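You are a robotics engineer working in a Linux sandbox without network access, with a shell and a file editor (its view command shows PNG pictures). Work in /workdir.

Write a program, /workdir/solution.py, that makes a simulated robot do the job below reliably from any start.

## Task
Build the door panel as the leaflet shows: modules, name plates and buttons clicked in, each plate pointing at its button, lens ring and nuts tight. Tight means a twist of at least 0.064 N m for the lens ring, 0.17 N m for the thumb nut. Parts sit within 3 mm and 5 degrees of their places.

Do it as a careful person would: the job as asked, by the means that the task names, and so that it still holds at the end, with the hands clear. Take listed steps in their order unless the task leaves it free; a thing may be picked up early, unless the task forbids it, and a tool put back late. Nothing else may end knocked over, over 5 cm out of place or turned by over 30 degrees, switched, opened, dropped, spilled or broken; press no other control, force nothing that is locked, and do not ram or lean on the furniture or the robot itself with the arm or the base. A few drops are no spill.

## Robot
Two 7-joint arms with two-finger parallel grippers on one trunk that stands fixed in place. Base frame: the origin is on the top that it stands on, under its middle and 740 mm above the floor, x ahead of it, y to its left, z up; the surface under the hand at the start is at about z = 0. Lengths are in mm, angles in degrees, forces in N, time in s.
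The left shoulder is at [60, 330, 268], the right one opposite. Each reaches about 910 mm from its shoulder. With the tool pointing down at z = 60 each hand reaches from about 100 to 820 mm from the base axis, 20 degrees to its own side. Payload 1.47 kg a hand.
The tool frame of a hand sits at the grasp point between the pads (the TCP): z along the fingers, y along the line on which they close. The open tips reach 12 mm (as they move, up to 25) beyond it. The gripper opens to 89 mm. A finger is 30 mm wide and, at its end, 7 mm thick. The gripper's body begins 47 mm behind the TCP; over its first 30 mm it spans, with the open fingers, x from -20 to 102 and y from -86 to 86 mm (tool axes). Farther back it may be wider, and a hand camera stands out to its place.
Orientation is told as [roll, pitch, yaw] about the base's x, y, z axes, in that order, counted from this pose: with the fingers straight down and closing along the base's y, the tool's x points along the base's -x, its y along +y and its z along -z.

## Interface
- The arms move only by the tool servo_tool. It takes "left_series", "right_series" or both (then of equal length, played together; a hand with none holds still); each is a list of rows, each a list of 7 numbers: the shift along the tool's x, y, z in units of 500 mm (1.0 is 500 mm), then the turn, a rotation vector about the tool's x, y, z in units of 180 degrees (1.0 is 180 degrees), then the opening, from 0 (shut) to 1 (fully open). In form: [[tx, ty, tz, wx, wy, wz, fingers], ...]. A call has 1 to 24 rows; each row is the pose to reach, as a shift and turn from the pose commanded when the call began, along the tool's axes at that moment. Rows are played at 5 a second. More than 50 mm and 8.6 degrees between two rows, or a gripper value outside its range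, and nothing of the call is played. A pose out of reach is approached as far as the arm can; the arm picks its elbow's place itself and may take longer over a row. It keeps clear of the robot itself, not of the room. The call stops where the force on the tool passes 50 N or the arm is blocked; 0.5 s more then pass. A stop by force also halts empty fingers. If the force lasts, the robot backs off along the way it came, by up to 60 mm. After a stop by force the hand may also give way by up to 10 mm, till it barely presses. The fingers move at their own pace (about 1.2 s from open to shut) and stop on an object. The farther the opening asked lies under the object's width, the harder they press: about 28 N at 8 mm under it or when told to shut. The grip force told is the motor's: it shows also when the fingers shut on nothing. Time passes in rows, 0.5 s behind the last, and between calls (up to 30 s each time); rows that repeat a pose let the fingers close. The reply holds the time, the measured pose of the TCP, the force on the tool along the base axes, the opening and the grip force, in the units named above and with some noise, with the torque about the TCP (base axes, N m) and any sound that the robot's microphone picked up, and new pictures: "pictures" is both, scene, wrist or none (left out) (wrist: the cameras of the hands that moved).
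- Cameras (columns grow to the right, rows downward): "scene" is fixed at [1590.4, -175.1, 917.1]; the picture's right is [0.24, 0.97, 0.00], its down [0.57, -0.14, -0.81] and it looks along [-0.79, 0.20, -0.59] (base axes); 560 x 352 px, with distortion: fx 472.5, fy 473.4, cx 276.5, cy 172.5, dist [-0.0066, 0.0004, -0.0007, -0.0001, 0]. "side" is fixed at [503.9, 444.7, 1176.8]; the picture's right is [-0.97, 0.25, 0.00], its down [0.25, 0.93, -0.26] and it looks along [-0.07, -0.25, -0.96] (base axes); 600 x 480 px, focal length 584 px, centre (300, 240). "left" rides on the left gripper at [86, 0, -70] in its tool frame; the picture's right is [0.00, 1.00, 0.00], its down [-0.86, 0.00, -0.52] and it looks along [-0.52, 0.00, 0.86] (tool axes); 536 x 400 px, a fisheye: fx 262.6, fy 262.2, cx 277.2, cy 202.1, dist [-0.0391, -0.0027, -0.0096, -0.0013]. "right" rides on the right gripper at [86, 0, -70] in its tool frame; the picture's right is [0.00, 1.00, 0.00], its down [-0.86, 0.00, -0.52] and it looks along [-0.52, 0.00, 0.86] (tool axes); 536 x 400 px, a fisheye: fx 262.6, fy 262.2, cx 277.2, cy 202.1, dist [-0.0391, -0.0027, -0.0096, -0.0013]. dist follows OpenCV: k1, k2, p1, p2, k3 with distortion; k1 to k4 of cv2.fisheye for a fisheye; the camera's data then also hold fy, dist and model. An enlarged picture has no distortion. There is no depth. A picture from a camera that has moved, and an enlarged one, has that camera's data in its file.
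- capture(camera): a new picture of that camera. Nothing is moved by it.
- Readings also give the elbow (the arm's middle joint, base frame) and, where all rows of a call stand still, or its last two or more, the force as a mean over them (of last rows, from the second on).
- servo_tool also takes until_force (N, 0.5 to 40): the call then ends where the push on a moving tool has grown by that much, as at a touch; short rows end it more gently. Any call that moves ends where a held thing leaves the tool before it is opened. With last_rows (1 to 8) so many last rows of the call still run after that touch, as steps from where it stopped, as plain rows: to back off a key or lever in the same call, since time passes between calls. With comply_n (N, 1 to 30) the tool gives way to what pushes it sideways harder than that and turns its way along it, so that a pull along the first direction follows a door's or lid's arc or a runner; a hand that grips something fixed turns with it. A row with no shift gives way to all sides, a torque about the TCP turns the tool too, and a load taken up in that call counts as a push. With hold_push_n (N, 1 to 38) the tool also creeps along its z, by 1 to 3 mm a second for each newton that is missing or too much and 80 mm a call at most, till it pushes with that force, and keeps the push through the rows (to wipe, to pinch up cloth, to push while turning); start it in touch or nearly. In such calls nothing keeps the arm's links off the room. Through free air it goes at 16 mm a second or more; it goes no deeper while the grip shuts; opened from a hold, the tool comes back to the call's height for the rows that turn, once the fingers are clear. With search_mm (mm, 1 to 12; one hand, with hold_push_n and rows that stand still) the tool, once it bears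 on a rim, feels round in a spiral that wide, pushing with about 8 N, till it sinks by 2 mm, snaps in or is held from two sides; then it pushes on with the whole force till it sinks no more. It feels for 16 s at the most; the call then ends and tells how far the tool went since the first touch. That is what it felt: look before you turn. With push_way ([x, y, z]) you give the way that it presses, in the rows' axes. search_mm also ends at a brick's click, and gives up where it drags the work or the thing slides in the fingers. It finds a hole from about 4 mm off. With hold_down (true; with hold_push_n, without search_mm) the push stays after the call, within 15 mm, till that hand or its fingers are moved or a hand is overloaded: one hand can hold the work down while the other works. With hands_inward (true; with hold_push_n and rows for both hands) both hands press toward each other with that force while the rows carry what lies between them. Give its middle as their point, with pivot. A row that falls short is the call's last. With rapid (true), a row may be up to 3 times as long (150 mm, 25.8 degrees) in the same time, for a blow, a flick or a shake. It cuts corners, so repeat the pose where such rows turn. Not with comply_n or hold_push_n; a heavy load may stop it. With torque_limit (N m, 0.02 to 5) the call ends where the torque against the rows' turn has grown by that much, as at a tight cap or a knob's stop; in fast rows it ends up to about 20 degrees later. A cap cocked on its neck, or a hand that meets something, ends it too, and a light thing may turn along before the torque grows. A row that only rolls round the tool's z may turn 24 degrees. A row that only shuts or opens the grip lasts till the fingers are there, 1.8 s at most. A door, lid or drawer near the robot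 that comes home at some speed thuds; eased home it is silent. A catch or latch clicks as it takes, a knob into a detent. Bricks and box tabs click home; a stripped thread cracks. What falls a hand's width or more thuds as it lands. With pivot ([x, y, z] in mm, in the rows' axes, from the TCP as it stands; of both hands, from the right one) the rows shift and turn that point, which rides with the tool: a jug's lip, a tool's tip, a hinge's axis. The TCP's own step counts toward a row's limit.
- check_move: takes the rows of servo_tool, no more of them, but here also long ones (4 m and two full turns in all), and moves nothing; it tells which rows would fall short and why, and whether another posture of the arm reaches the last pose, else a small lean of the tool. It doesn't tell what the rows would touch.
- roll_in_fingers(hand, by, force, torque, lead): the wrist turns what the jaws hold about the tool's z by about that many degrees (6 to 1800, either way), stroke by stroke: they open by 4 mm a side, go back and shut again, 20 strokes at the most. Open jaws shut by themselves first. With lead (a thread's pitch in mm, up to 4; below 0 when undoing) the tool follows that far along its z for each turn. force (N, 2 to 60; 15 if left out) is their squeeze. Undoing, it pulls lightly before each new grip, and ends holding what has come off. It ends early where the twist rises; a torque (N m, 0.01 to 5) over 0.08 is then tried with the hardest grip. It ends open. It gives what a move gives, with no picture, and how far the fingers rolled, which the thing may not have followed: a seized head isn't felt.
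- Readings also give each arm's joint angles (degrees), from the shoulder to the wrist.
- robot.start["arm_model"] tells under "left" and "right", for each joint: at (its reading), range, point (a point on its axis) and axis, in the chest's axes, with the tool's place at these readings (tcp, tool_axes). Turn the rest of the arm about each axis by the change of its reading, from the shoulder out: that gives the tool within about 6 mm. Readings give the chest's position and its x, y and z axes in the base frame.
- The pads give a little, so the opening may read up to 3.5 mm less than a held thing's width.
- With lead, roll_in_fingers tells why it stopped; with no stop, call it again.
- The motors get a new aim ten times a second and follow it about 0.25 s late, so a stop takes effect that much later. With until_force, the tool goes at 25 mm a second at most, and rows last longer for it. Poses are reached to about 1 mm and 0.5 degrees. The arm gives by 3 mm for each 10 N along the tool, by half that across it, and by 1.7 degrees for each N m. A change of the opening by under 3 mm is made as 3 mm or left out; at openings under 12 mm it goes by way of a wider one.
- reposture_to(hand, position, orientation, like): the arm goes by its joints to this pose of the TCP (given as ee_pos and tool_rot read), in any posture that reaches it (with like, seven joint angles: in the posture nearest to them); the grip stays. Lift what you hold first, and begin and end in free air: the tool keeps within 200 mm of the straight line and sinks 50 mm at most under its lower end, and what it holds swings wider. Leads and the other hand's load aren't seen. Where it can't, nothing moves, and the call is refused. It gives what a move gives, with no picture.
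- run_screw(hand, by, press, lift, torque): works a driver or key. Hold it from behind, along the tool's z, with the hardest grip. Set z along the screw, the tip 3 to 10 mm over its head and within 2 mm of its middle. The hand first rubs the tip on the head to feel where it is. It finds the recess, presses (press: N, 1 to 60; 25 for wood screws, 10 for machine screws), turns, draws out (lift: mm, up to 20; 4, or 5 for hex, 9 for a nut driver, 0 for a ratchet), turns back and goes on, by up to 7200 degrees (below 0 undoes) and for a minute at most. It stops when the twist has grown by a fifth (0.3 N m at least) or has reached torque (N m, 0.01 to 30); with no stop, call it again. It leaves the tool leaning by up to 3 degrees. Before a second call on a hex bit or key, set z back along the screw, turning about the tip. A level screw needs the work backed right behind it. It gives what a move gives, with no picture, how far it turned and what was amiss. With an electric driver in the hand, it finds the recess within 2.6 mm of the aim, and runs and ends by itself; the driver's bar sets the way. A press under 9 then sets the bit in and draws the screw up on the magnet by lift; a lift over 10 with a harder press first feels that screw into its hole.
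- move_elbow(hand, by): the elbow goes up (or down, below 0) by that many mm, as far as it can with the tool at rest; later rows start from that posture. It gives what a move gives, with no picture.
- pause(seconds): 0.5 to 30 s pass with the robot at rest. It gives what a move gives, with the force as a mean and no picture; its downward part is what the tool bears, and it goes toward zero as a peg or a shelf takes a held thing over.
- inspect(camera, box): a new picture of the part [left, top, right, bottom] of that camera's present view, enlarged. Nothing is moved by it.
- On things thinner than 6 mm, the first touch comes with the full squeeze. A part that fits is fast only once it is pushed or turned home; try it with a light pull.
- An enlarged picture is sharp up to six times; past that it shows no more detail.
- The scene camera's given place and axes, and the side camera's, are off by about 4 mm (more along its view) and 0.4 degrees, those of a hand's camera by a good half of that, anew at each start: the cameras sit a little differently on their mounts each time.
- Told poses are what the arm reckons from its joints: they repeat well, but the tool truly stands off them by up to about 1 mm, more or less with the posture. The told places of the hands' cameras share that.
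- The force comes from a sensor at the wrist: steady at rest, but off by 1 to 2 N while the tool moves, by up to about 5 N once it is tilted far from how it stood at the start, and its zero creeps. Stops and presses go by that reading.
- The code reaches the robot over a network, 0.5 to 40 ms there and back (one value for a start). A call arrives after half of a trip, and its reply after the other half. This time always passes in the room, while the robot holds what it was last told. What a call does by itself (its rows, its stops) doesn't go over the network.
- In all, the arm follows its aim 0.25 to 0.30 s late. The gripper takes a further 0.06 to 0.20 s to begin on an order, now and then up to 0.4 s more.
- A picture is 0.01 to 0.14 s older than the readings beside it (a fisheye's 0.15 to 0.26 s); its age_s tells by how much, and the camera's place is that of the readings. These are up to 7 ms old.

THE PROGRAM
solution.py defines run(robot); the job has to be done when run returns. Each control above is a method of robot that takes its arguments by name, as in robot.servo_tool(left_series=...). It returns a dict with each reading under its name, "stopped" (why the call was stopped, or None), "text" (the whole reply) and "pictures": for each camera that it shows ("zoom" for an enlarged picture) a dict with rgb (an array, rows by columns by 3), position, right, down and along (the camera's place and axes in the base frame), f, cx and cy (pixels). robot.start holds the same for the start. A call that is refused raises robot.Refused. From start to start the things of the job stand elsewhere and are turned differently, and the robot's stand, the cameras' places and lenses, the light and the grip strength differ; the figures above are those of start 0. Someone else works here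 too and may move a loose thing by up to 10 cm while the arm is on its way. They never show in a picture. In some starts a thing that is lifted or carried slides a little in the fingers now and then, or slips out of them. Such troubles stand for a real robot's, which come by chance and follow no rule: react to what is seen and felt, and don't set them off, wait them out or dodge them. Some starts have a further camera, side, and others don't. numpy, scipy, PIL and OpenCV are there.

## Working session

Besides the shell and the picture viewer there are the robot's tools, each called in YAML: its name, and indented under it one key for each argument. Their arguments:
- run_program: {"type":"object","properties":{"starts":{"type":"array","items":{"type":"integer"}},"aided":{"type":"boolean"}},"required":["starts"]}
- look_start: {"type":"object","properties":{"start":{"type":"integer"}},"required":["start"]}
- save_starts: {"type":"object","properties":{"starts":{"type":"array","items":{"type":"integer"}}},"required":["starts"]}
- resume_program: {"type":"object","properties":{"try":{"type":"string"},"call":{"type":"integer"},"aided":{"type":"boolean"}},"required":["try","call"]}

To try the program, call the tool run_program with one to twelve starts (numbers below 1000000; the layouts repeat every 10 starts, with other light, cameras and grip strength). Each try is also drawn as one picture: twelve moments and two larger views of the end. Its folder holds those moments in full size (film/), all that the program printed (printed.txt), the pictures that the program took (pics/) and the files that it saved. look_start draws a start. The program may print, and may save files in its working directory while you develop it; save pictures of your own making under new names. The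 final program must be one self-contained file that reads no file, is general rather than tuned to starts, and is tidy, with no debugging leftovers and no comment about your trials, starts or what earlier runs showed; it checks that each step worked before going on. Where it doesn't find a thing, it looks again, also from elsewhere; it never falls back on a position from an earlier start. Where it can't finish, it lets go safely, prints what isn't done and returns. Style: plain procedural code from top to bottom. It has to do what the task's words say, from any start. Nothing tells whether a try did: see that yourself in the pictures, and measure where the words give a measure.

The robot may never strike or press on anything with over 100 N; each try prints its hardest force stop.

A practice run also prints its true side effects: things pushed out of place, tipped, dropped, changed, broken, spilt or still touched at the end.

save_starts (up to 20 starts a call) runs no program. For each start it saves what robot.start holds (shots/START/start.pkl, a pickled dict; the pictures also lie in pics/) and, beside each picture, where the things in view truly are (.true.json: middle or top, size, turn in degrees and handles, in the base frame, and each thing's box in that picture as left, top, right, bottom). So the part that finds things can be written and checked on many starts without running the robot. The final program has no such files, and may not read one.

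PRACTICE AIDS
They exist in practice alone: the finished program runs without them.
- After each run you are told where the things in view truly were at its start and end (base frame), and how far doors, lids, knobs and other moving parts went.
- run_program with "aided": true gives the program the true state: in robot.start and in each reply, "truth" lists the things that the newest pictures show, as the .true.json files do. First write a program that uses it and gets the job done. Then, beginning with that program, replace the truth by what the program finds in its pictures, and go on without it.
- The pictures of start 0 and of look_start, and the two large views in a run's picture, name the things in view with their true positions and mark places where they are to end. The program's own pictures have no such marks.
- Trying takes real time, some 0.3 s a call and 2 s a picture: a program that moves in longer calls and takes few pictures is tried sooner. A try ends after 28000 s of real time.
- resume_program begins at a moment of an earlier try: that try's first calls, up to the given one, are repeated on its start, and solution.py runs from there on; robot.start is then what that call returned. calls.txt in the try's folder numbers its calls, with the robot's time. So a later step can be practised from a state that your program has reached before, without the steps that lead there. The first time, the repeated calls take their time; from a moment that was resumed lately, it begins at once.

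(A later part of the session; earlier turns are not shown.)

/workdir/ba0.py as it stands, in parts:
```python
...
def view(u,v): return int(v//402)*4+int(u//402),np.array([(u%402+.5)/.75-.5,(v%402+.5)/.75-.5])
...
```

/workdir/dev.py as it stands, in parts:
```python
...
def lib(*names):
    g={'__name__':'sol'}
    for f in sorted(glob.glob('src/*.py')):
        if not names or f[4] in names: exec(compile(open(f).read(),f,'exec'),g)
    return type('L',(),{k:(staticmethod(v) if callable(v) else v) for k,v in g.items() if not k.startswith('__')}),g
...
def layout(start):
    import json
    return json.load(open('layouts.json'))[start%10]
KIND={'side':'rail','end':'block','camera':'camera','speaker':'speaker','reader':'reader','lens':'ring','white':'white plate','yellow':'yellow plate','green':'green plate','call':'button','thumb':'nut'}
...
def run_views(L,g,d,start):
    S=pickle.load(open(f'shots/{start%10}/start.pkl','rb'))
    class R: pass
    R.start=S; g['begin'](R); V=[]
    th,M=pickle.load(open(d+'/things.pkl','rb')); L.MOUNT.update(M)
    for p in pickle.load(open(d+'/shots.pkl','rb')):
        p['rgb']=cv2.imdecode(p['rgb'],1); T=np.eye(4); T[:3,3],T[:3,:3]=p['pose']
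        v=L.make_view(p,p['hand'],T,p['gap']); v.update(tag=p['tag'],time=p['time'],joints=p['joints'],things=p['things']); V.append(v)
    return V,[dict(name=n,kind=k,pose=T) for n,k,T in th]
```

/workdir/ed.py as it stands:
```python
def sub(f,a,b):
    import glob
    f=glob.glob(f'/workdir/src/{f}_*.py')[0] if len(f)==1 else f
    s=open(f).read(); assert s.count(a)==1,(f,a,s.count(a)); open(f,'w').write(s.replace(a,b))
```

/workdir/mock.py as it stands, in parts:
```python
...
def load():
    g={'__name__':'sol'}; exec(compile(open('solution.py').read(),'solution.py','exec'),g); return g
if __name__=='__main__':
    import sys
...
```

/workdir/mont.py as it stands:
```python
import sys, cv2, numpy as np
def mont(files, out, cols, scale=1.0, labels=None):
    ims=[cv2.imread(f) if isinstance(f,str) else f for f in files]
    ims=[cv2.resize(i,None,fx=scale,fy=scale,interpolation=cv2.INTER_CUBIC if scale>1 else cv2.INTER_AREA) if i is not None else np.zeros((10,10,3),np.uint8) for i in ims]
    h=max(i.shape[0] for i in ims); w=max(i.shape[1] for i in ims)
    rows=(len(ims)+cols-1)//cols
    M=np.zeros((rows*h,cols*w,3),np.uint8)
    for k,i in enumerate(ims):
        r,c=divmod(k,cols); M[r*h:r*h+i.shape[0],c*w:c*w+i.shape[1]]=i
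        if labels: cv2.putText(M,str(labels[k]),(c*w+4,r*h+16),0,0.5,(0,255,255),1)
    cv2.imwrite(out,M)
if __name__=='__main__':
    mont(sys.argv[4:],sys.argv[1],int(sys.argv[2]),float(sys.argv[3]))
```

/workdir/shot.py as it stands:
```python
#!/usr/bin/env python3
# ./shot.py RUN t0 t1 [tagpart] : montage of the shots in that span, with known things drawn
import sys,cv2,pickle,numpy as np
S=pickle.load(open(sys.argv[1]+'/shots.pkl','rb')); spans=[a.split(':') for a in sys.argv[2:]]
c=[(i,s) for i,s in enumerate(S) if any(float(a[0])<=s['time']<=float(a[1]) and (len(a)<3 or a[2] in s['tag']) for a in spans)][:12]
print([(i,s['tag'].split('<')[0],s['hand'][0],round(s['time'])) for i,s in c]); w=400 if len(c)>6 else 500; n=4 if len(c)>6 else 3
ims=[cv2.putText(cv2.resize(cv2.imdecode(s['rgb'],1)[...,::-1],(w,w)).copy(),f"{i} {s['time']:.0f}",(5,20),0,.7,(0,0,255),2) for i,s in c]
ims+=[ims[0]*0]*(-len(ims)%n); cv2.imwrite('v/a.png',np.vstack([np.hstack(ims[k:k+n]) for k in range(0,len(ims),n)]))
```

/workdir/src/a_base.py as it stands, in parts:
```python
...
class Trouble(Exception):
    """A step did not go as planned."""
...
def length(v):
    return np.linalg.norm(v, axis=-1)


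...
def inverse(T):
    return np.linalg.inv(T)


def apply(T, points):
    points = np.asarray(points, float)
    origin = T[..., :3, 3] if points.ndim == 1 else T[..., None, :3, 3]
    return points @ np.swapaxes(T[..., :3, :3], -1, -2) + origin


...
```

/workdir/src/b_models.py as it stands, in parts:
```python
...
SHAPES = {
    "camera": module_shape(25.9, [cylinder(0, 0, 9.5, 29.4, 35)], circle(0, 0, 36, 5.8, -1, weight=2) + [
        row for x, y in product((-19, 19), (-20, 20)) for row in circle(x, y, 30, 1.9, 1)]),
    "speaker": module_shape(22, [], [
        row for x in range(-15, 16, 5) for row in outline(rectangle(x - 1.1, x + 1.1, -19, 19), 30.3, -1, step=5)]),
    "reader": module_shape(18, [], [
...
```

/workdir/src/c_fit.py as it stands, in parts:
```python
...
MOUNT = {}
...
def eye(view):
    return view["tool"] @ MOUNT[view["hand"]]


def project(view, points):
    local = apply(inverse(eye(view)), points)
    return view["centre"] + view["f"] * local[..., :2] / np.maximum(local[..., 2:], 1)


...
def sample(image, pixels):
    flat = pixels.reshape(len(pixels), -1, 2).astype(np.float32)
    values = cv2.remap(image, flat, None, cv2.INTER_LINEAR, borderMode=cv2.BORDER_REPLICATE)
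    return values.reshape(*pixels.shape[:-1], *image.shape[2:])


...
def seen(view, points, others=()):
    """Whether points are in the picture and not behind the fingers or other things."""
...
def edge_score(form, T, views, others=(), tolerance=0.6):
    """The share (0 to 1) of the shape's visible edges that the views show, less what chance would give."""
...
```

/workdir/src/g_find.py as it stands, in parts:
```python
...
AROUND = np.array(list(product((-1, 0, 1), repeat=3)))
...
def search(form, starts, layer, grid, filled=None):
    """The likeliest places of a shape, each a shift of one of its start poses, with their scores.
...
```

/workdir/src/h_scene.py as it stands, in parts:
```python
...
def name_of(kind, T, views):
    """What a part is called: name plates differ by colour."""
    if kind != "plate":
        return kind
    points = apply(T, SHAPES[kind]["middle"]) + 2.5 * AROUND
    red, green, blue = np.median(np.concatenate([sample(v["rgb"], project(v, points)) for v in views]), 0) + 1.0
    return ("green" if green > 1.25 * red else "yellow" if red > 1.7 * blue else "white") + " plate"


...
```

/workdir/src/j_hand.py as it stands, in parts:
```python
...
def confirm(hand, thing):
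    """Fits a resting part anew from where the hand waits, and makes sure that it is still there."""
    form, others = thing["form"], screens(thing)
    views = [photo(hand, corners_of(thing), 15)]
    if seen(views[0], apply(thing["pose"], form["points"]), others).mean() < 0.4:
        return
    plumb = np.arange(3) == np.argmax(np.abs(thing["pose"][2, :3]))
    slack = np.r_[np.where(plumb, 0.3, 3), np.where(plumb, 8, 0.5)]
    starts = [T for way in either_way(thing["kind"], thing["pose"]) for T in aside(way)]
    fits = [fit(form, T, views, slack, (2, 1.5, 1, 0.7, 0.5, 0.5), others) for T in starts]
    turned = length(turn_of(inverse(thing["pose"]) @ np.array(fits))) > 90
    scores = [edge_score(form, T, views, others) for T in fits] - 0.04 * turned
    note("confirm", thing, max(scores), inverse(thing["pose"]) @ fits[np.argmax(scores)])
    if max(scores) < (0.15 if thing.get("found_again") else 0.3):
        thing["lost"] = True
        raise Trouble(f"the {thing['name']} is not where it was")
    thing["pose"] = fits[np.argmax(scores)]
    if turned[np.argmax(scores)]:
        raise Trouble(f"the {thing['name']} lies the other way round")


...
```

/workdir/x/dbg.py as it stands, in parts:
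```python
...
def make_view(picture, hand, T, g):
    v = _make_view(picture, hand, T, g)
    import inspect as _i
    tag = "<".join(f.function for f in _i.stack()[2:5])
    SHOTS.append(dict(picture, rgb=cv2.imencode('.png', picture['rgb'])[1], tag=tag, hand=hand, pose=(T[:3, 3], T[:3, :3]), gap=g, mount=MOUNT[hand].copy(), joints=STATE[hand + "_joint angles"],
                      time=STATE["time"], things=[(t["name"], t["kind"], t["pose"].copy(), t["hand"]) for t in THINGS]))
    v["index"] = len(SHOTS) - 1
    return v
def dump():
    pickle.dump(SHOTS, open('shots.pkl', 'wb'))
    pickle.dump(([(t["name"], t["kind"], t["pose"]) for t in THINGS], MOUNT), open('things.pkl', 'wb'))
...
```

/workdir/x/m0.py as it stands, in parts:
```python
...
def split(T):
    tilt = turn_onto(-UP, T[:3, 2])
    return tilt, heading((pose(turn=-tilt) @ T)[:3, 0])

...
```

```bash
cd /workdir && cat src/b_models.py && sed -n 195,239p src/f_move.py
```

```text
# ---------------------------------------------------------------- shapes
# A body is a list of edge samples and a list of convex solids. An edge sample is a row: point,
# tangent, the normals of the two faces that meet there, polarity (1: brighter on the left,
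# -1: darker, 0: unknown), whether it shows only as a contour, and weight.

def edge(a, b, normal, other, polarity=0, contour=0, weight=1.0, step=2.5):
    a, b = np.asarray(a, float), np.asarray(b, float)
    count = max(1, round(length(b - a) / step))
    return [[*(a + (b - a) * (k + 0.5) / count), *unit(b - a), *normal, *other, polarity, contour, weight]
            for k in range(count)]


def circle(x, y, z, radius, polarity=0, wall=False, facing=1, weight=1.0):
    """A level circle: the rim of a cylinder's wall, or else a mark or a hole."""
    outs = spin(np.linspace(0, 360, max(12, round(2.8 * radius)), endpoint=False))[:, :3, 0]
    return [[*(vec(x, y, z) + radius * out), *np.cross(UP, out), *(facing * UP), *(out if wall else facing * UP),
             polarity, 0, weight] for out in outs]


def rectangle(x0, x1, y0, y1):
    return [(x0, y0), (x1, y0), (x1, y1), (x0, y1)]


def outline(corners, z, polarity=0, weight=1.0, step=2.5):
    return [row for a, b in zip(corners, corners[1:] + corners[:1])
            for row in edge((*a, z), (*b, z), UP, UP, polarity, 0, weight, step)]


def solid(corners, z0, z1):
    """A convex prism as its planes (normal, offset) and its corner points."""
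    a = np.array([(*c, 0) for c in corners], float)
    normals = unit(np.cross(np.roll(a, -1, 0) - a, UP))
    planes = np.r_[np.c_[normals, np.sum(normals * a, 1)], [[0, 0, 1, z1], [0, 0, -1, -z0]]]
    return dict(planes=planes, corners=np.r_[a + z0 * UP, a + z1 * UP])


def prism(corners, z0, z1, bevel=0.0, step=2.5):
    body = solid(corners, z0, z1)
    rows, count, inset = [], len(corners), bevel / 2
    for k in range(count):
        a, b = vec(*corners[k], 0), vec(*corners[(k + 1) % count], 0)
        normal, before = body["planes"][k, :3], body["planes"][(k - 1) % count, :3]
        for z, face in ((z1 - inset, UP), (z0 + inset, -UP)):
            shift = z * UP - inset * normal
            rows += edge(a + shift, b + shift, face, normal, step=step)
        a = a - inset * (normal + before)
        rows += edge(a + z0 * UP, a + z1 * UP, normal, before, step=step)
    return rows, [body]


def box(x0, x1, y0, y1, z0, z1, bevel=0.0, step=2.5):
    return prism(rectangle(x0, x1, y0, y1), z0, z1, bevel, step)


def post(x, y, radius, z0, z1):
    return solid([(x, y) + radius * out for out in spin(np.arange(0, 360, 30))[:, :2, 0]], z0, z1)


def cylinder(x, y, radius, z0, z1, step=2.5):
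    rows = circle(x, y, z1, radius, wall=True) + circle(x, y, z0, radius, wall=True, facing=-1)
    outs = spin(np.arange(0, 361, 10))[:, :3, 0]
    for a, b in zip(outs, outs[1:]):
        foot = vec(x, y, 0) + radius * unit(a + b)
        rows += edge(foot + z0 * UP, foot + z1 * UP, a, b, contour=1, step=step)
    return rows, [post(x, y, radius, z0, z1)]


def moved(body, T):
    rows, R = np.array(body[0]), T[:3, :3]
    rows[:, :12] = np.c_[apply(T, rows[:, :3]), (rows[:, 3:12].reshape(-1, 3) @ R.T).reshape(-1, 9)]
    return list(rows), [dict(corners=apply(T, s["corners"]), planes=np.c_[
        s["planes"][:, :3] @ R.T, s["planes"][:, 3] + s["planes"][:, :3] @ R.T @ T[:3, 3]]) for s in body[1]]


def shape(bodies, marks=(), extra=()):
    """Bodies joined, with marks that only show and extra solids that only take room."""
    solids = [s for _, group in bodies for s in group] + list(extra)
    rims = np.array([row for rows, _ in bodies for row in rows])
    corners = np.concatenate([s["corners"] for s in solids])
    low, high, cores = corners.min(0), corners.max(0), [s["corners"].mean(0) for s in solids]
    return dict(edges=np.array([*rims, *marks]), solids=solids, corners=corners, middle=(low + high) / 2,
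                size=high - low, points=np.r_[corners, cores, rims[rims[:, 13] == 0, :3][::2]])


def distance(solids, points):
    """How far each point is from the solids, negative inside: exact for boxes, else rather less."""
    result = np.inf
    for s in solids:
        over = points @ s["planes"][:, :3].T - s["planes"][:, 3]
        far = over.max(-1)
        result = np.minimum(result, np.where(far > 0, length(np.maximum(over, 0)), far) if over.shape[-1] == 6 else far)
    return result


def tip_reach(gap):
    """How far the finger tips reach beyond the TCP."""
    return np.interp(gap, (0, 15, 30, 50, 70, 89), (24.7, 25.6, 25.3, 23.3, 18.9, 12.6))


@lru_cache(maxsize=None)
def hand_shape(narrow, wide):
    """The room that a hand takes while its fingers go between two openings."""
    tip, bodies = tip_reach(narrow), []
    for side, (half, near, far, front, back) in product((-1, 1), FINGER):
        ys = sorted((side * (narrow / 2 + near), side * (wide / 2 + far)))
        bodies.append(box(-half, half, *ys, tip - back, tip - front, step=2.5 if front < 20 else 8))
    return shape(bodies + [box(*limits, step=10) for limits in HAND_BODY] + [prism(HAND_SECTION, -165, -80, step=10)])


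def module_shape(half, bodies, marks):
    return shape([box(-half, half, -27, 27, 0, 29.4)] + bodies, marks)


FINGER = ((15.8, 0, 7, 0, 40), (8.5, 7, 14.5, 7, 40), (15, 3, 19, 40, 75), (10, 19, 48, 52, 100))
HAND_BODY = ((-25, 30, -54, 54, -80, -47), (-56, -39, -17, 17, -123, -82), (39, 110, -16, 16, -125, -66))
HAND_SECTION = [(39, -32), (39, 32), (18, 54), (-18, 54), (-39, 32), (-39, -32), (-18, -54), (18, -54)]

MAT_TOP, PANEL_TOP = 8.0, 30.0
BAYS = {"camera": -101.0, "speaker": -49.0, "reader": -5.0}
ROWS = {"white": 38.0, "yellow": 72.0, "green": 106.0}
PLATE_Y, BUTTON_Y, RAIL_Y, PIN_X, PIN_Y, STUD_X = -10.9, 17.1, 35.0, 90.0, 34.5, 144.0
PINS = list(product((-PIN_X, PIN_X), (-PIN_Y, PIN_Y)))
FRAMES = [rectangle(x - 9.5, x + 9.5, PLATE_Y - 15.7, PLATE_Y + 15.7) for x in ROWS.values()]

SHAPES = {
    "camera": module_shape(25.9, [cylinder(0, 0, 9.5, 29.4, 35)], circle(0, 0, 36, 5.8, -1, weight=2) + [
        row for x, y in product((-19, 19), (-20, 20)) for row in circle(x, y, 30, 1.9, 1)]),
    "speaker": module_shape(22, [], [
        row for x in range(-15, 16, 5) for row in outline(rectangle(x - 1.1, x + 1.1, -19, 19), 30.3, -1, step=5)]),
    "reader": module_shape(18, [], [
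        row for r in (3.9, 7.9, 11.9) for row in circle(0, 0, 30, r, -1) + circle(0, 0, 30, r + 1.2, 1)]),
    "ring": shape([cylinder(0, 0, 14.5, 0, 11)],
                  circle(0, 0, 11, 10.5, weight=1.5) + circle(0, 0, 0, 10.5, facing=-1, weight=1.5)),
    "plate": shape([box(-9, 9, -15, 15, 0, 5.9, 0.2), prism([(-9, -15), (9, -15), (9, 8), (0, 15), (-9, 8)], 5.9, 15)]),
    "button": shape([cylinder(0, 0, 7.95, 0.5, 15)],
                    circle(0, 0, 16.1, 4.95) + circle(0, 0, 16.1, 5.9) + circle(0, 0, 16.1, 6.9, weight=0.5)),
    "rail": shape([box(-127, 127, -7, 7, 0, 10.2, 0.6, 5), box(-117, 117, 4, 7, 10.2, 30.1, 0.7, 5)],
                  [row for x in (-PIN_X, PIN_X) for row in circle(x, -0.5, 10, 3.25, -1, weight=3)
                   + circle(x, -0.5, 0, 3.25, 1, facing=-1, weight=3)]),
    "block": shape([box(-16, 16, -42, 42, 0, 20, 0.4), box(-25.2, -16, 29, 42, 10.3, 20, 0.3),
                    box(-25.2, -16, -42, -29, 10.3, 20, 0.3)],
                   circle(0, 0, 20, 3.7, -1, weight=2) + circle(0, 0, 0, 3.7, 1, facing=-1, weight=2)),
    "nut": shape([cylinder(0, 0, 11.5, 4.8, 14.9), cylinder(0, 0, 7.1, 0, 4.8)], circle(0, 0, 0, 3.2, 1, facing=-1),
                 [post(0, 0, 5, 14, 16)]),
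    "panel": shape([box(-159.6, 159.6, -42.2, 42.2, 0, PANEL_TOP, 0.5, 4)],
                   outline(rectangle(-128.9, 128.9, -28.75, 28.75), PANEL_TOP, -1, step=4)
                   + [row for x in ROWS.values() for row in circle(x, BUTTON_Y, 36, 8.75, -1, weight=2)
                      + circle(x, BUTTON_Y, 36, 10.2, 1, weight=2)]
                   + [row for corners in FRAMES for row in outline(corners, 35.1, -1, 0.5)]
                   + [row for x, y in PINS for row in circle(x, y, 38, 1.2, 1)]
                   + [row for x in (-STUD_X, STUD_X) for row in cylinder(x, 0, 2.95, 32, 58)[0] if row[13]],
                   [solid(rectangle(26, 118, -29, 28), PANEL_TOP, 35.3)]
                   + [solid(rectangle(x - 19, x + 19, -51, 51), 0, 16) for x in (-151, 151)]
                   + [post(x, y, 2.5, PANEL_TOP, 38) for x, y in PINS]
                   + [post(x, 0, 3, PANEL_TOP, 60) for x in (-STUD_X, STUD_X)]),
    "mat": shape([box(-400, 400, -185, 85, -MAT_TOP, 0, step=10)]),
    "leaflet": shape([box(-210, 210, 0, 302, -3, 0, step=8),
                      moved(box(-210, 210, 0, 190, -4, 0, step=8), pose((0, 0, -2), (-60, 0, 0)))],
                     outline(rectangle(8.8, 192.8, 21.8, 70.4), 0, -1, step=5)
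                     + outline(rectangle(-201, 0, 8.8, 96.4), 0, weight=0.5, step=8)
                     + outline(rectangle(-101, 101, 96.4, 184.8), 0, weight=0.5, step=8)),
    "table": shape([box(-2000, 2000, -2000, 2000, -200, 0, step=4000)]),
    "trunk": shape([box(-130, 58, -27, 27, 60, 90, step=5), cylinder(0, 0, 50, 0, 60, 100),
                    moved(box(-17, 17, -18, 18, 0, 800, step=15), pose((-21, 0, 80), (0, -12, 0)))]),
    "column": shape([cylinder(0, 0, 64, 0, 15, 100), cylinder(0, 0, 50, 15, 330, 400),
                     box(-115, -45, -30, 30, 0, 110, step=20)]),
}
# A rail's long edges look much the same either way round: its ends and holes have to tell.
SHAPES["rail"]["edges"][:, 14] = np.where(np.abs(SHAPES["rail"]["edges"][:, 3]) > 0.999, 0.3, 2.5)
SHAPES["station"] = shape([(SHAPES[kind]["edges"], SHAPES[kind]["solids"]) for kind in ("panel", "mat")])

# For each kind: the turn about its z after which it looks the same (0: round), and the directions
# in its frame that can point up when it lies on a top.
SIDES = [(1, 0, 0), (0, 1, 0)]
PERIOD = dict(camera=180, speaker=180, reader=180, ring=0, plate=360, button=0, rail=360, block=360, nut=0, panel=360)
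RESTS = dict.fromkeys(BAYS, [UP, -UP] + SIDES) | dict(
    ring=[UP, SIDES[1]], button=[UP, -UP, SIDES[1]], nut=[UP, -UP, SIDES[1]], panel=[UP],
    plate=[UP, -UP, (-1, 0, 0)] + SIDES, block=[UP, -UP, (-1, 0, 0)] + SIDES, rail=[UP, (0, -1, 0), (0, 0.87, -0.49)])
LARGE, SMALL = (*BAYS, "rail", "block"), ("ring", "plate", "button", "nut")
def go(hand, target, opening=None, alone=True):
    """Goes to the target, if need be by way of a pose in which the arm can change its posture freely."""
    if travel(hand, target, opening, alone):
        return
    here, there = polar(hand, tool(hand)), polar(hand, target)
    for way in ((there[0], 440, 220), (here[0], 440, 220), (20 * MIRROR[hand], 500, 320)):
        if travel(hand, from_polar(hand, (*way, 0, 0, there[5])), None, alone):
            if travel(hand, target, opening, alone):
                return
    raise Trouble(f"the {hand} hand finds no free way")


def park(hand):
    """Takes an arm out of the other's way."""
    home, parked = ARM[hand]["home"], ARM[hand]["parked"]
    if length(tool(hand)[:3, 3] - home[:3, 3]) > 30:
        go(hand, home, alone=False)
    if np.abs(joints_of(hand) - parked).max() > 20:
        with suppress(Trouble):
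            reposture(hand, home, parked[0])


def photo(hand, points, border=0):
    """An enlarged picture of these points from the hand's camera."""
    lens, local = LENS[hand], apply(inverse(tool(hand) @ MOUNT[hand]), points)
    off = np.radians(angle_between(local, UP))
    bent = off * np.polyval([*lens["dist"][::-1], 1], off ** 2)
    size = np.array(lens["rgb"].shape[1::-1]) - 1
    pixels = np.clip((lens["cx"], lens["cy"]) + lens["f"] * bent[:, None] * unit(local[:, :2]), 0, size)
    half = int(np.clip(np.ptp(pixels, axis=0).max() / 2 + lens["f"] * border / length(local).mean(), 40, 150))
    u, v = np.clip((pixels.min(0) + pixels.max(0)) / 2, half, size - half).astype(int).tolist()
    picture = order("inspect", camera=hand, box=[u - half, v - half, u + half, v + half])["pictures"]["zoom"]
    return make_view(picture, hand, tool(hand), gap(hand))


def begin(robot):
    STATE.update(robot.start, robot=robot, clicks=0, rounds=0)
    THINGS.clear()
    add_thing("table", "table", pose())
    add_thing("trunk", "trunk", pose())
    for hand in HANDS:
        learn_arm(hand, robot.start)
        add_thing(hand + " arm", "column", pose(ARM[hand]["shoulder"] * (1, 1, 0)))
        LENS[hand], OPENING[hand] = robot.start["pictures"][hand], FULL_GAP
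        MOUNT[hand] = inverse(tool(hand)) @ pose_of_axes(*(LENS[hand][k] for k in ("right", "down", "along", "position")))
```

```bash
cd /workdir && cat > t58.py <<'EOF'
# dataset of plate colours
from dev import *
import re,sys
from multiprocessing import Pool
def job(d):
    L,g=lib(); start=int(re.search(r'start(\d+)',d)[1]); out=[]
    try: S=pickle.load(open(d+'/shots.pkl','rb'))
    except Exception: return out
    if not S or 'things' not in S[0] or 'mount' not in S[0]: return out
    first=next((s for s in S if s['tag'].startswith('confirm')),None)
    if first is None or first['time']>700 or S[0]['time']>60: return out
    plates=[(n,T) for n,k,T,h in first['things'] if k=='plate']
    truth=[x for x in layout(start) if 'plate' in KIND[x['name'].split()[0]]]
    form=L.SHAPES['plate']
    for i,s in enumerate(S):
        tag=s['tag'].split('<')[0]
        if tag not in('study','confirm','measure'): continue
        if s['time']<first['time']: cur=[(n,T,n) for n,T in plates]
        else: cur=[(n,T,n) for n,k,T,h in s['things'] if k=='plate']
        v=None
        for n,T,_ in cur:
            T0=dict(plates).get(n)
            if T0 is None: continue
            m=L.apply(T0,form['middle']); near=min(truth,key=lambda x:L.length(m-x['centre']))
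            if L.length(m-near['centre'])>5: continue
            if v is None:
                p=dict(s,rgb=cv2.imdecode(s['rgb'],1)); Tt=np.eye(4); Tt[:3,3],Tt[:3,:3]=p['pose']; L.MOUNT[p['hand']]=p['mount']
                v=L.make_view(p,p['hand'],Tt,p['gap'])
            c=L.apply(T,form['corners'])
            scale=v['f']/max(L.apply(L.inverse(L.eye(v)),c.mean(0))[2],50)
            if scale<2.6 or L.seen(v,c).mean()<(0.7 if tag!='measure' else .3): continue
            if L.edge_score(form,T,[v],(),1.5)<0.25: continue
            px=L.project(v,c); lo=np.floor(px.min(0)-25).astype(int).clip(0); hi=np.ceil(px.max(0)+25).astype(int)
            w=dict(v); w['rgb']=v['rgb'][lo[1]:hi[1],lo[0]:hi[0]].copy(); w['centre']=v['centre']-lo; del w['colour']
            out.append(dict(run=d,i=i,tag=tag,name=KIND[near['name'].split()[0]],T=T,view=w,mount=s['mount'],said=n))
    return out
if __name__=='__main__':
    with Pool(8) as P: D=sum(P.map(job,sorted(glob.glob('runs/*'))),[])
    pickle.dump(D,open('plates.pkl','wb')); print(len(D),len({d['run'] for d in D}))
EOF
nproc; time python3 t58.py
```

```text
2
524 27
real	0m30.658s
user	0m46.322s
sys	0m11.481s
```

```bash
cd /workdir && cat > t59.py <<'EOF'
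from dev import *
L,g=lib(); D=pickle.load(open('plates.pkl','rb'))
form=L.SHAPES['plate']; rows=[]
for d in D:
    v=d['view']; L.MOUNT[v['hand']]=d['mount']; T=d['T']
    old=L.name_of('plate',T,[v])
    pts=L.apply(T,form['middle']+L.AROUND*(6,10,5)); ok=L.seen(v,pts)
    c=L.sample(v['rgb'],L.project(v,pts[ok] if ok.any() else pts)).astype(float)+1
    d['old']=old; d['c']=c
    gr=np.log(c[:,1]/c[:,0]); rb=np.log(c[:,0]/c[:,2]); gb=np.log(c[:,1]/c[:,2])
    rows.append((d['name'],np.percentile(gr,[30,50,70]),np.percentile(rb,[30,50,70]),old))
for n in('white plate','yellow plate','green plate'):
    R=[r for r in rows if r[0]==n]; print(n,len(R),'old wrong',sum(r[3]!=n for r in R))
    print('  g/r p30,50,70: min',np.min([r[1] for r in R],0).round(2),'max',np.max([r[1] for r in R],0).round(2),'med',np.median([r[1] for r in R],0).round(2))
    print('  r/b p30,50,70: min',np.min([r[2] for r in R],0).round(2),'max',np.max([r[2] for r in R],0).round(2),'med',np.median([r[2] for r in R],0).round(2))
bad=[d for d in D if d['old']!=d['name']]
print([(d['run'][5:],d['i'],d['tag'],d['name'][:3],d['old'][:3]) for d in bad])
ims=[cv2.resize(d['view']['rgb'][...,::-1],(200,200)) for d in bad[:24]]; ims+=[ims[0]*0]*(-len(ims)%8)
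cv2.imwrite('v/a.png',np.vstack([np.hstack(ims[k:k+8]) for k in range(0,len(ims),8)]))
EOF
python3 t59.py
```

```text
white plate 176 old wrong 0
  g/r p30,50,70: min [-0.17 -0.13 -0.12] max [0.04 0.04 0.12] med [-0.05 -0.05 -0.04]
  r/b p30,50,70: min [-0.02 -0.02 -0.01] max [0.3  0.34 0.39] med [0.13 0.13 0.14]
yellow plate 167 old wrong 9
  g/r p30,50,70: min [-0.33 -0.32 -0.32] max [-0.12 -0.09 -0.07] med [-0.24 -0.23 -0.23]
  r/b p30,50,70: min [0.23 0.36 0.46] max [2.87 3.12 3.22] med [1.69 1.81 1.9 ]
green plate 181 old wrong 33
  g/r p30,50,70: min [-0.12 -0.07  0.03] max [0.91 1.02 1.05] med [0.64 0.71 0.77]
  r/b p30,50,70: min [-0.46 -0.39 -0.36] max [0.19 0.2  0.25] med [-0.15 -0.12 -0.09]
[('026_start63', 89, 'measure', 'gre', 'whi'), ('026_start64', 83, 'measure', 'yel', 'whi'), ('026_start64', 87, 'measure', 'gre', 'whi'), ('029_start71', 79, 'measure', 'yel', 'whi'), ('029_start71', 83, 'measure', 'gre', 'whi'), ('029_start71', 107, 'measure', 'gre', 'whi'), ('029_start72', 82, 'measure', 'gre', 'whi'), ('029_start72', 112, 'measure', 'gre', 'whi'), ('029_start73', 101, 'measure', 'yel', 'whi'), ('029_start73', 105, 'measure', 'gre', 'whi'), ('029_start73', 135, 'measure', 'gre', 'whi'), ('029_start74', 88, 'measure', 'yel', 'whi'), ('029_start74', 92, 'measure', 'gre', 'whi'), ('029_start74', 142, 'measure', 'gre', 'whi'), ('030_start76', 82, 'measure', 'yel', 'whi'), ('030_start76', 86, 'measure', 'gre', 'whi'), ('030_start77', 80, 'measure', 'gre', 'whi'), ('030_start77', 110, 'measure', 'gre', 'whi'), ('030_start79', 91, 'measure', 'yel', 'whi'), ('030_start79', 120, 'measure', 'gre', 'whi'), ('030_start80', 73, 'measure', 'yel', 'whi'), ('030_start80', 82, 'measure', 'gre', 'whi'), ('030_start80', 106, 'measure', 'gre', 'whi'), ('035_start82', 110,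 'measure', 'gre', 'whi'), ('035_start82', 134, 'measure', 'gre', 'whi'), ('035_start83', 110, 'measure', 'gre', 'whi'), ('035_start83', 142, 'measure', 'gre', 'whi'), ('035_start84', 73, 'measure', 'yel', 'whi'), ('035_start84', 77, 'measure', 'gre', 'whi'), ('035_start84', 105, 'measure', 'gre', 'whi'), ('035_start88', 99, 'measure', 'gre', 'whi'), ('035_start88', 126, 'measure', 'gre', 'whi'), ('036_start105', 94, 'measure', 'gre', 'whi'), ('036_start90', 84, 'measure', 'gre', 'whi'), ('036_start91', 88, 'measure', 'gre', 'whi'), ('036_start91', 112, 'measure', 'gre', 'whi'), ('036_start95', 99, 'measure', 'gre', 'whi'), ('036_start96', 80, 'measure', 'yel', 'whi'), ('036_start96', 84, 'measure', 'gre', 'whi'), ('036_start96', 108, 'measure', 'gre', 'whi'), ('036_start98', 100, 'measure', 'gre', 'whi'), ('036_start99', 43, 'study', 'gre', 'whi')]
```

View /workdir/v/a.png

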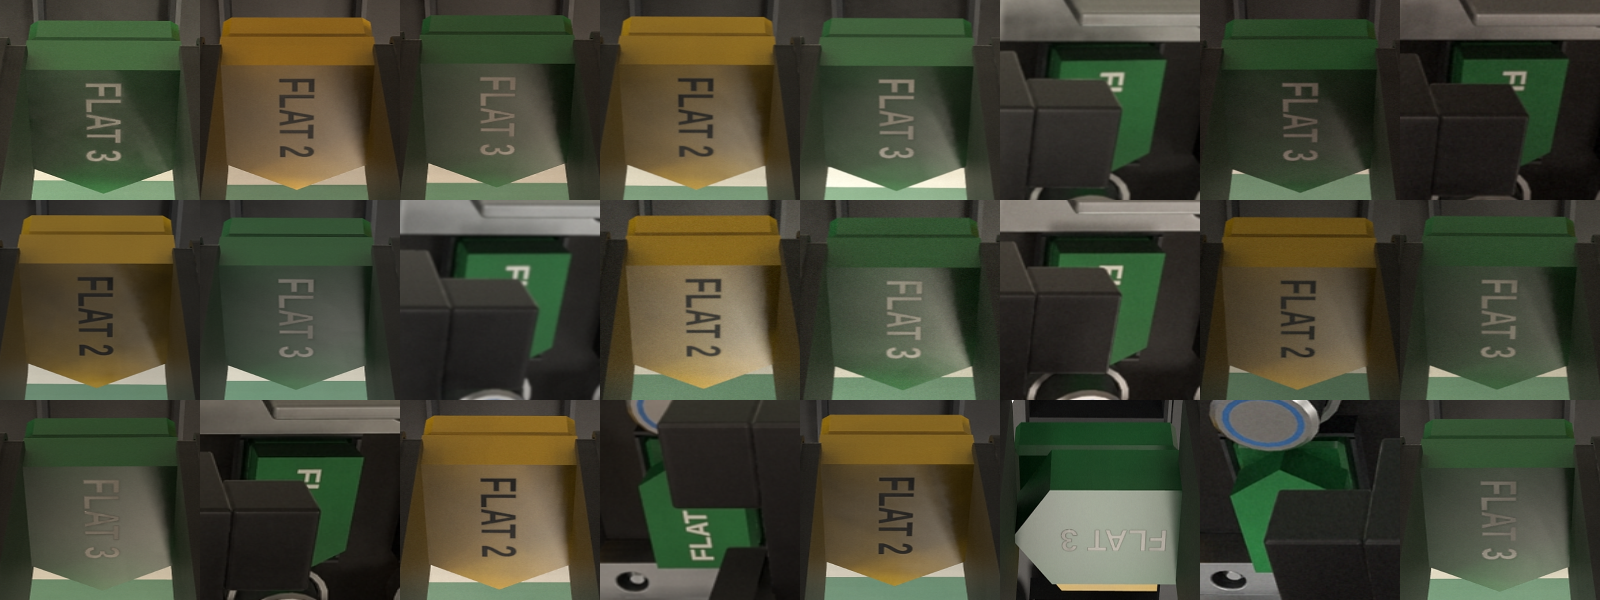

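```bash
cd /workdir && cat > t59.py <<'EOF'
from dev import *
L,g=lib(); D=pickle.load(open('plates.pkl','rb'))
form=L.SHAPES['plate']; rows=[]
for d in D:
    if d['tag']=='measure': continue
    v=d['view']; L.MOUNT[v['hand']]=d['mount']; T=d['T']
    pts=L.apply(T,form['middle']+L.AROUND*(6.5,9,5.5)); ok=L.seen(v,pts)
    c=L.sample(v['rgb'],L.project(v,pts[ok] if ok.any() else pts)).astype(float)+8
    gr=c[:,1]/c[:,0]; rb=c[:,0]/c[:,2]
    rows.append((d['name'],np.percentile(gr,[50,70,80,90]),np.percentile(rb,[50,70,80,90]),d))
for n in('white plate','yellow plate','green plate'):
    R=[r for r in rows if r[0]==n]; print(n,len(R))
    for k,t in((1,'g/r'),(2,'r/b')): print('  ',t,'min',np.min([r[k] for r in R],0).round(2),'max',np.max([r[k] for r in R],0).round(2),'med',np.median([r[k] for r in R],0).round(2))
G=sorted([r for r in rows if r[0]=='green plate'],key=lambda r:r[1][2])[:4]+sorted([r for r in rows if r[0]=='yellow plate'],key=lambda r:r[2][2])[:4]
G+=sorted([r for r in rows if r[0]=='white plate'],key=lambda r:-r[1][2])[:4]+sorted([r for r in rows if r[0]=='white plate'],key=lambda r:-r[2][2])[:4]
for r in G: print(r[3]['run'],r[3]['i'],r[1].round(2),r[2].round(2))
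ims=[cv2.resize(r[3]['view']['rgb'][...,::-1],(200,200)) for r in G]
cv2.imwrite('v/a.png',np.vstack([np.hstack(ims[k:k+8]) for k in range(0,len(ims),8)]))
EOF
python3 t59.py
```

```text
white plate 141
   g/r min [0.89 0.9  0.9  0.91] max [1.04 1.05 1.08 1.11] med [0.96 0.96 0.97 0.97]
   r/b min [0.98 0.99 1.   1.01] max [1.26 1.27 1.27 1.33] med [1.14 1.15 1.15 1.16]
yellow plate 130
   g/r min [0.74 0.74 0.75 0.76] max [0.86 0.87 0.88 0.9 ] med [0.8  0.8  0.8  0.81]
   r/b min [1.96 2.01 2.05 2.09] max [11.93 13.34 14.06 15.2 ] med [5.39 5.79 6.04 6.44]
green plate 141
   g/r min [1.25 1.5  1.6  1.85] max [2.39 2.53 2.59 2.79] med [1.98 2.06 2.1  2.17]
   r/b min [0.72 0.74 0.76 0.82] max [1.06 1.08 1.1  1.18] med [0.88 0.9  0.96 1.05]
runs/036_start99 87 [1.43 1.54 1.6  2.03] [1.02 1.04 1.05 1.11]
runs/036_start99 90 [1.4  1.51 1.6  1.97] [1.02 1.03 1.05 1.07]
runs/036_start99 96 [1.41 1.52 1.63 2.07] [1.02 1.04 1.05 1.11]
runs/036_start99 84 [1.43 1.5  1.66 2.24] [1.02 1.04 1.05 1.11]
runs/036_start98 373 [0.85 0.85 0.86 0.86] [1.96 2.01 2.05 2.09]
runs/029_start72 199 [0.83 0.83 0.84 0.84] [2.03 2.26 2.35 2.43]
runs/029_start72 246 [0.83 0.83 0.83 0.84] [2.06 2.25 2.36 2.48]
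runs/029_start72 169 [0.83 0.84 0.84 0.84] [2.01 2.24 2.36 2.45]
runs/024_start42 40 [1.03 1.03 1.08 1.11] [1.   1.01 1.01 1.01]
runs/036_start95 54 [1.04 1.05 1.05 1.06] [0.99 0.99 1.   1.01]
runs/036_start95 55 [1.04 1.05 1.05 1.05] [0.98 1.01 1.03 1.04]
runs/024_start42 41 [1.03 1.03 1.03 1.03] [1.   1.02 1.02 1.03]
runs/026_start64 78 [0.9  0.91 0.91 0.91] [1.26 1.27 1.27 1.29]
runs/029_start71 44 [0.94 0.95 0.95 0.96] [1.22 1.26 1.26 1.28]
runs/024_start56 45 [0.94 0.94 0.94 0.95] [1.18 1.24 1.26 1.26]
runs/029_start71 70 [0.92 0.92 0.92 0.92] [1.25 1.25 1.25 1.27]
```

View /workdir/v/a.png

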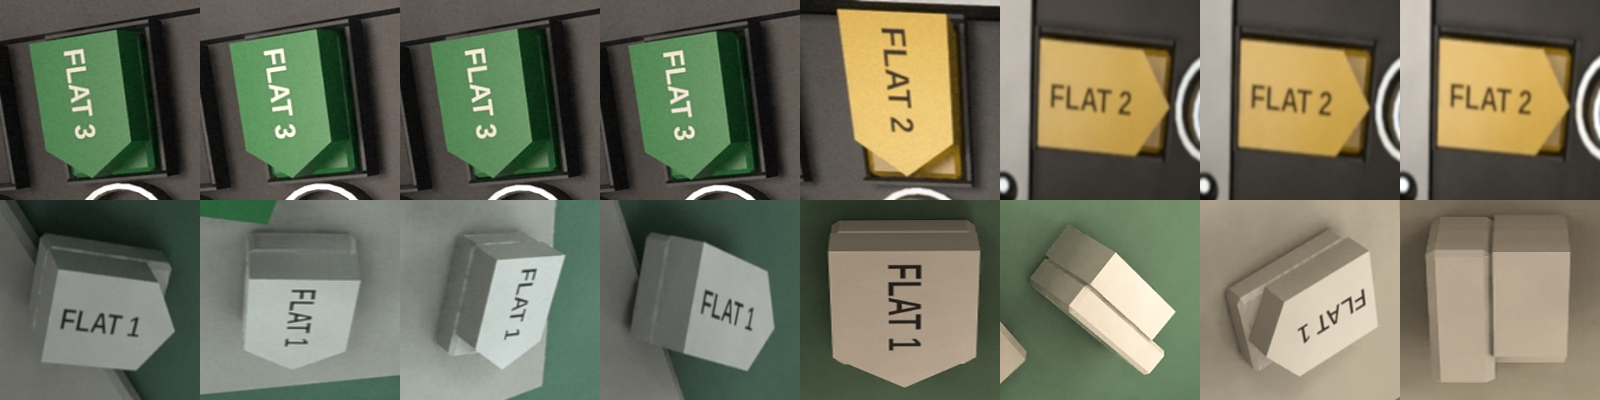

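```bash
cd /workdir && python3 - <<'EOF'
from ed import sub
sub('h','''    """What a part is called: name plates differ by colour."""
    if kind != "plate":
        return kind
    points = apply(T, SHAPES[kind]["middle"]) + 2.5 * AROUND
    red, green, blue = np.median(np.concatenate([sample(v["rgb"], project(v, points)) for v in views]), 0) + 1.0
    return ("green" if green > 1.25 * red else "yellow" if red > 1.7 * blue else "white") + " plate"
''','''    """What a part is called. Name plates differ by colour, which glare washes out on some faces."""
    if kind != "plate":
        return kind
    points = apply(T, SHAPES[kind]["middle"] + AROUND * (6.5, 9, 5.5))
    red, green, blue = np.concatenate([sample(view["rgb"], project(view, points)) for view in views]).T + 8.0
    greenness, yellowness = np.percentile([green / red, red / blue], 80, axis=1)
    return ("yellow" if yellowness > 1.65 else "green" if greenness > 1.3 else "white") + " plate"
''')
sub('/workdir/src/j_hand.py','''    thing["pose"] = fits[np.argmax(scores)]
    if turned[np.argmax(scores)]:
        raise Trouble(f"the {thing['name']} lies the other way round")
''','''    name, thing["pose"] = thing["name"], fits[np.argmax(scores)]
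    thing["name"] = name_of(thing["kind"], thing["pose"], views)
    if thing["name"] != name:
        raise Trouble(f"what seemed to be the {name} is the {thing['name']}")
    if turned[np.argmax(scores)]:
        raise Trouble(f"the {name} lies the other way round")
''')
EOF
./lg.py runs/036_start97 | cut -c1-200 | head -70
```

```text
   167 reader 0.72 d[753.4 -87.1 9.8] r[ 0.4 0.4 -57.9]
   167 speaker 0.69 d[ 635.2 -241.5 8. ] r[ 0. -0. -100.3]
   167 rail 0.60 d[495. 70.3 8. ] r[ 0. 0. 135.]
   167 camera 0.60 d[ 580. -190.4 8. ] r[ -0. -0. 135.]
   167 block 0.60 d[445.2 240.9 8. ] r[-10.6 2.3 -61.1]
   167 block 0.60 d[287.7 306.4 8. ] r[ -0. 0. 135.]
   167 rail 0.55 d[572.5 110.2 7.5] r[ 0.1 -0.2 111.7]
   209 ring 0.67 d[ 690.1 -160.8 8. ] r[ 0. 0. 135.3]
   209 green plate 0.65 d[182.5 182.1 8. ] r[-0. 0. 62.6]
   209 yellow plate 0.59 d[293.4 140.5 8. ] r[ -0. 0. -70.]
   209 white plate 0.59 d[ 68.6 123.7 0. ] r[ 0. 0. 35.9]
   209 button 0.57 d[240.4 219. 7.5] r[ 0. 0. 134.9]
   209 button 0.56 d[203.1 290.7 7.5] r[ 0. 0. 134.7]
   209 button 0.56 d[271.4 182.3 7.5] r[ -0. 0. -45.]
   209 nut 0.53 d[243.3 381.7 8.1] r[ 0. -0. 134.9]
   209 nut 0.49 d[221.6 344.3 8. ] r[ 0. 0. 135.3]
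camera t=209 right c1.6 w54 A[ 14 545 49 0 0 -59] B[ 29 510 65 0 0 -74]
camera: the camera slipped out of the fingers
   261 camera 0.67 d[ 581.8 -192.5 8. ] r[ -0. -0. -44.9]
camera t=261 right c2.5 w54 A[ 15 536 52 -13 -7 120] B[ 30 509 67 14 4 -75]
speaker t=307 right c0.4 w54 A[ 9 582 49 0 0 71] B[ 37 496 65 0 0 -81]
reader t=346 left c5.9 w54 A[-31 800 54 -13 -26 153] B[-42 507 68 1 30 -3] +S?d[-7.1 -0.7 12.5
   406 seated 0.09 d[-0. 0. -0.2] r[-0.1 0. 0.1]
reader: the reader does not seem to be in its seat
   429 seated 0.08 d[ 0. -0. -0.3] r[ 0. -0.3 0.5]
reader: the reader is not in sight
reader: the reader is not in sight
reader: the reader is not in sight
reader: the reader is not in sight
reader: the reader is not in sight
reader: the reader is not in sight
reader: the reader is not in sight
Giving up: the reader is not in sight. Parts not in place: reader, ring, white plate, yellow plate, green plate, button, button, button, rail, rail, block, block, nut, nu
end 1251.8 real 1536 done 2
```

```bash
cd /workdir && ./lg.py runs/036_start97 346 440 | cut -c1-260; ./shot.py runs/036_start97 346:470
```

```text
reader t=346 left c5.9 w54 A[-31 800 54 -13 -26 153] B[-42 507 68 1 30 -3]
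   363 confirm 0.59 d[ 2.2 0.4 -0.1] r[-0. -0.1 -3.3]
   370 grip 0.70 d[-0.9 0.4 -0.3] r[-0.2 -0.3 0.3]
   379 in hand 0.41 d[0.5 0.3 0.8] r[ 0.3 -0. -0.2]
   379 panel 0.46 d[ 0.5 0.1 -0. ] r[ 0. -0. -0.]
   383 touch 0.00 d[ 1.2 -0.1 16. ] r[-0.1 -0.3 -0.3] row 10 : TOUCH F[-0.5, -0.7, 0.2]
   400 search 0.00 d[-7.1 -0.7 12.5] r[-1.2 0.2 -0. ] since the first touch: [-4.9, 5.6, -3.5] F[-2.3, -9.3, 6.1]
   406 panel 0.53 d[ 0.5 -0.6 0.8] r[ 0. -0. -0.1]
   406 seated 0.09 d[-0. 0. -0.2] r[-0.1 0. 0.1]
reader: the reader does not seem to be in its seat
   429 panel 0.52 d[-0.3 0.2 0.3] r[ 0. -0. -0.1]
   429 seated 0.08 d[ 0. -0. -0.3] r[ 0. -0.3 0.5]
reader: the reader is not in sight
reader: the reader is not in sight
reader: the reader is not in sight
reader: the reader is not in sight
reader: the reader is not in sight
reader: the reader is not in sight
reader: the reader is not in sight
Giving up: the reader is not in sight. Parts not in place: reader, ring, white plate, yellow plate, green plate, button, button, button, rail, rail, block, block, nut, nu
end 1251.8 real 1536 done 2
[(61, 'confirm', 'l', 363), (62, 'measure', 'l', 379), (63, 'seat_view', 'l', 379), (64, 'seat_view', 'l', 406), (65, 'study', 'r', 418), (66, 'study', 'r', 420), (67, 'study', 'l', 429), (68, 'overview', 'l', 432), (69, 'overview', 'l', 434), (70, 'overview', 'r', 443), (71, 'study', 'r', 445), (72, 'study', 'r', 448)]
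```

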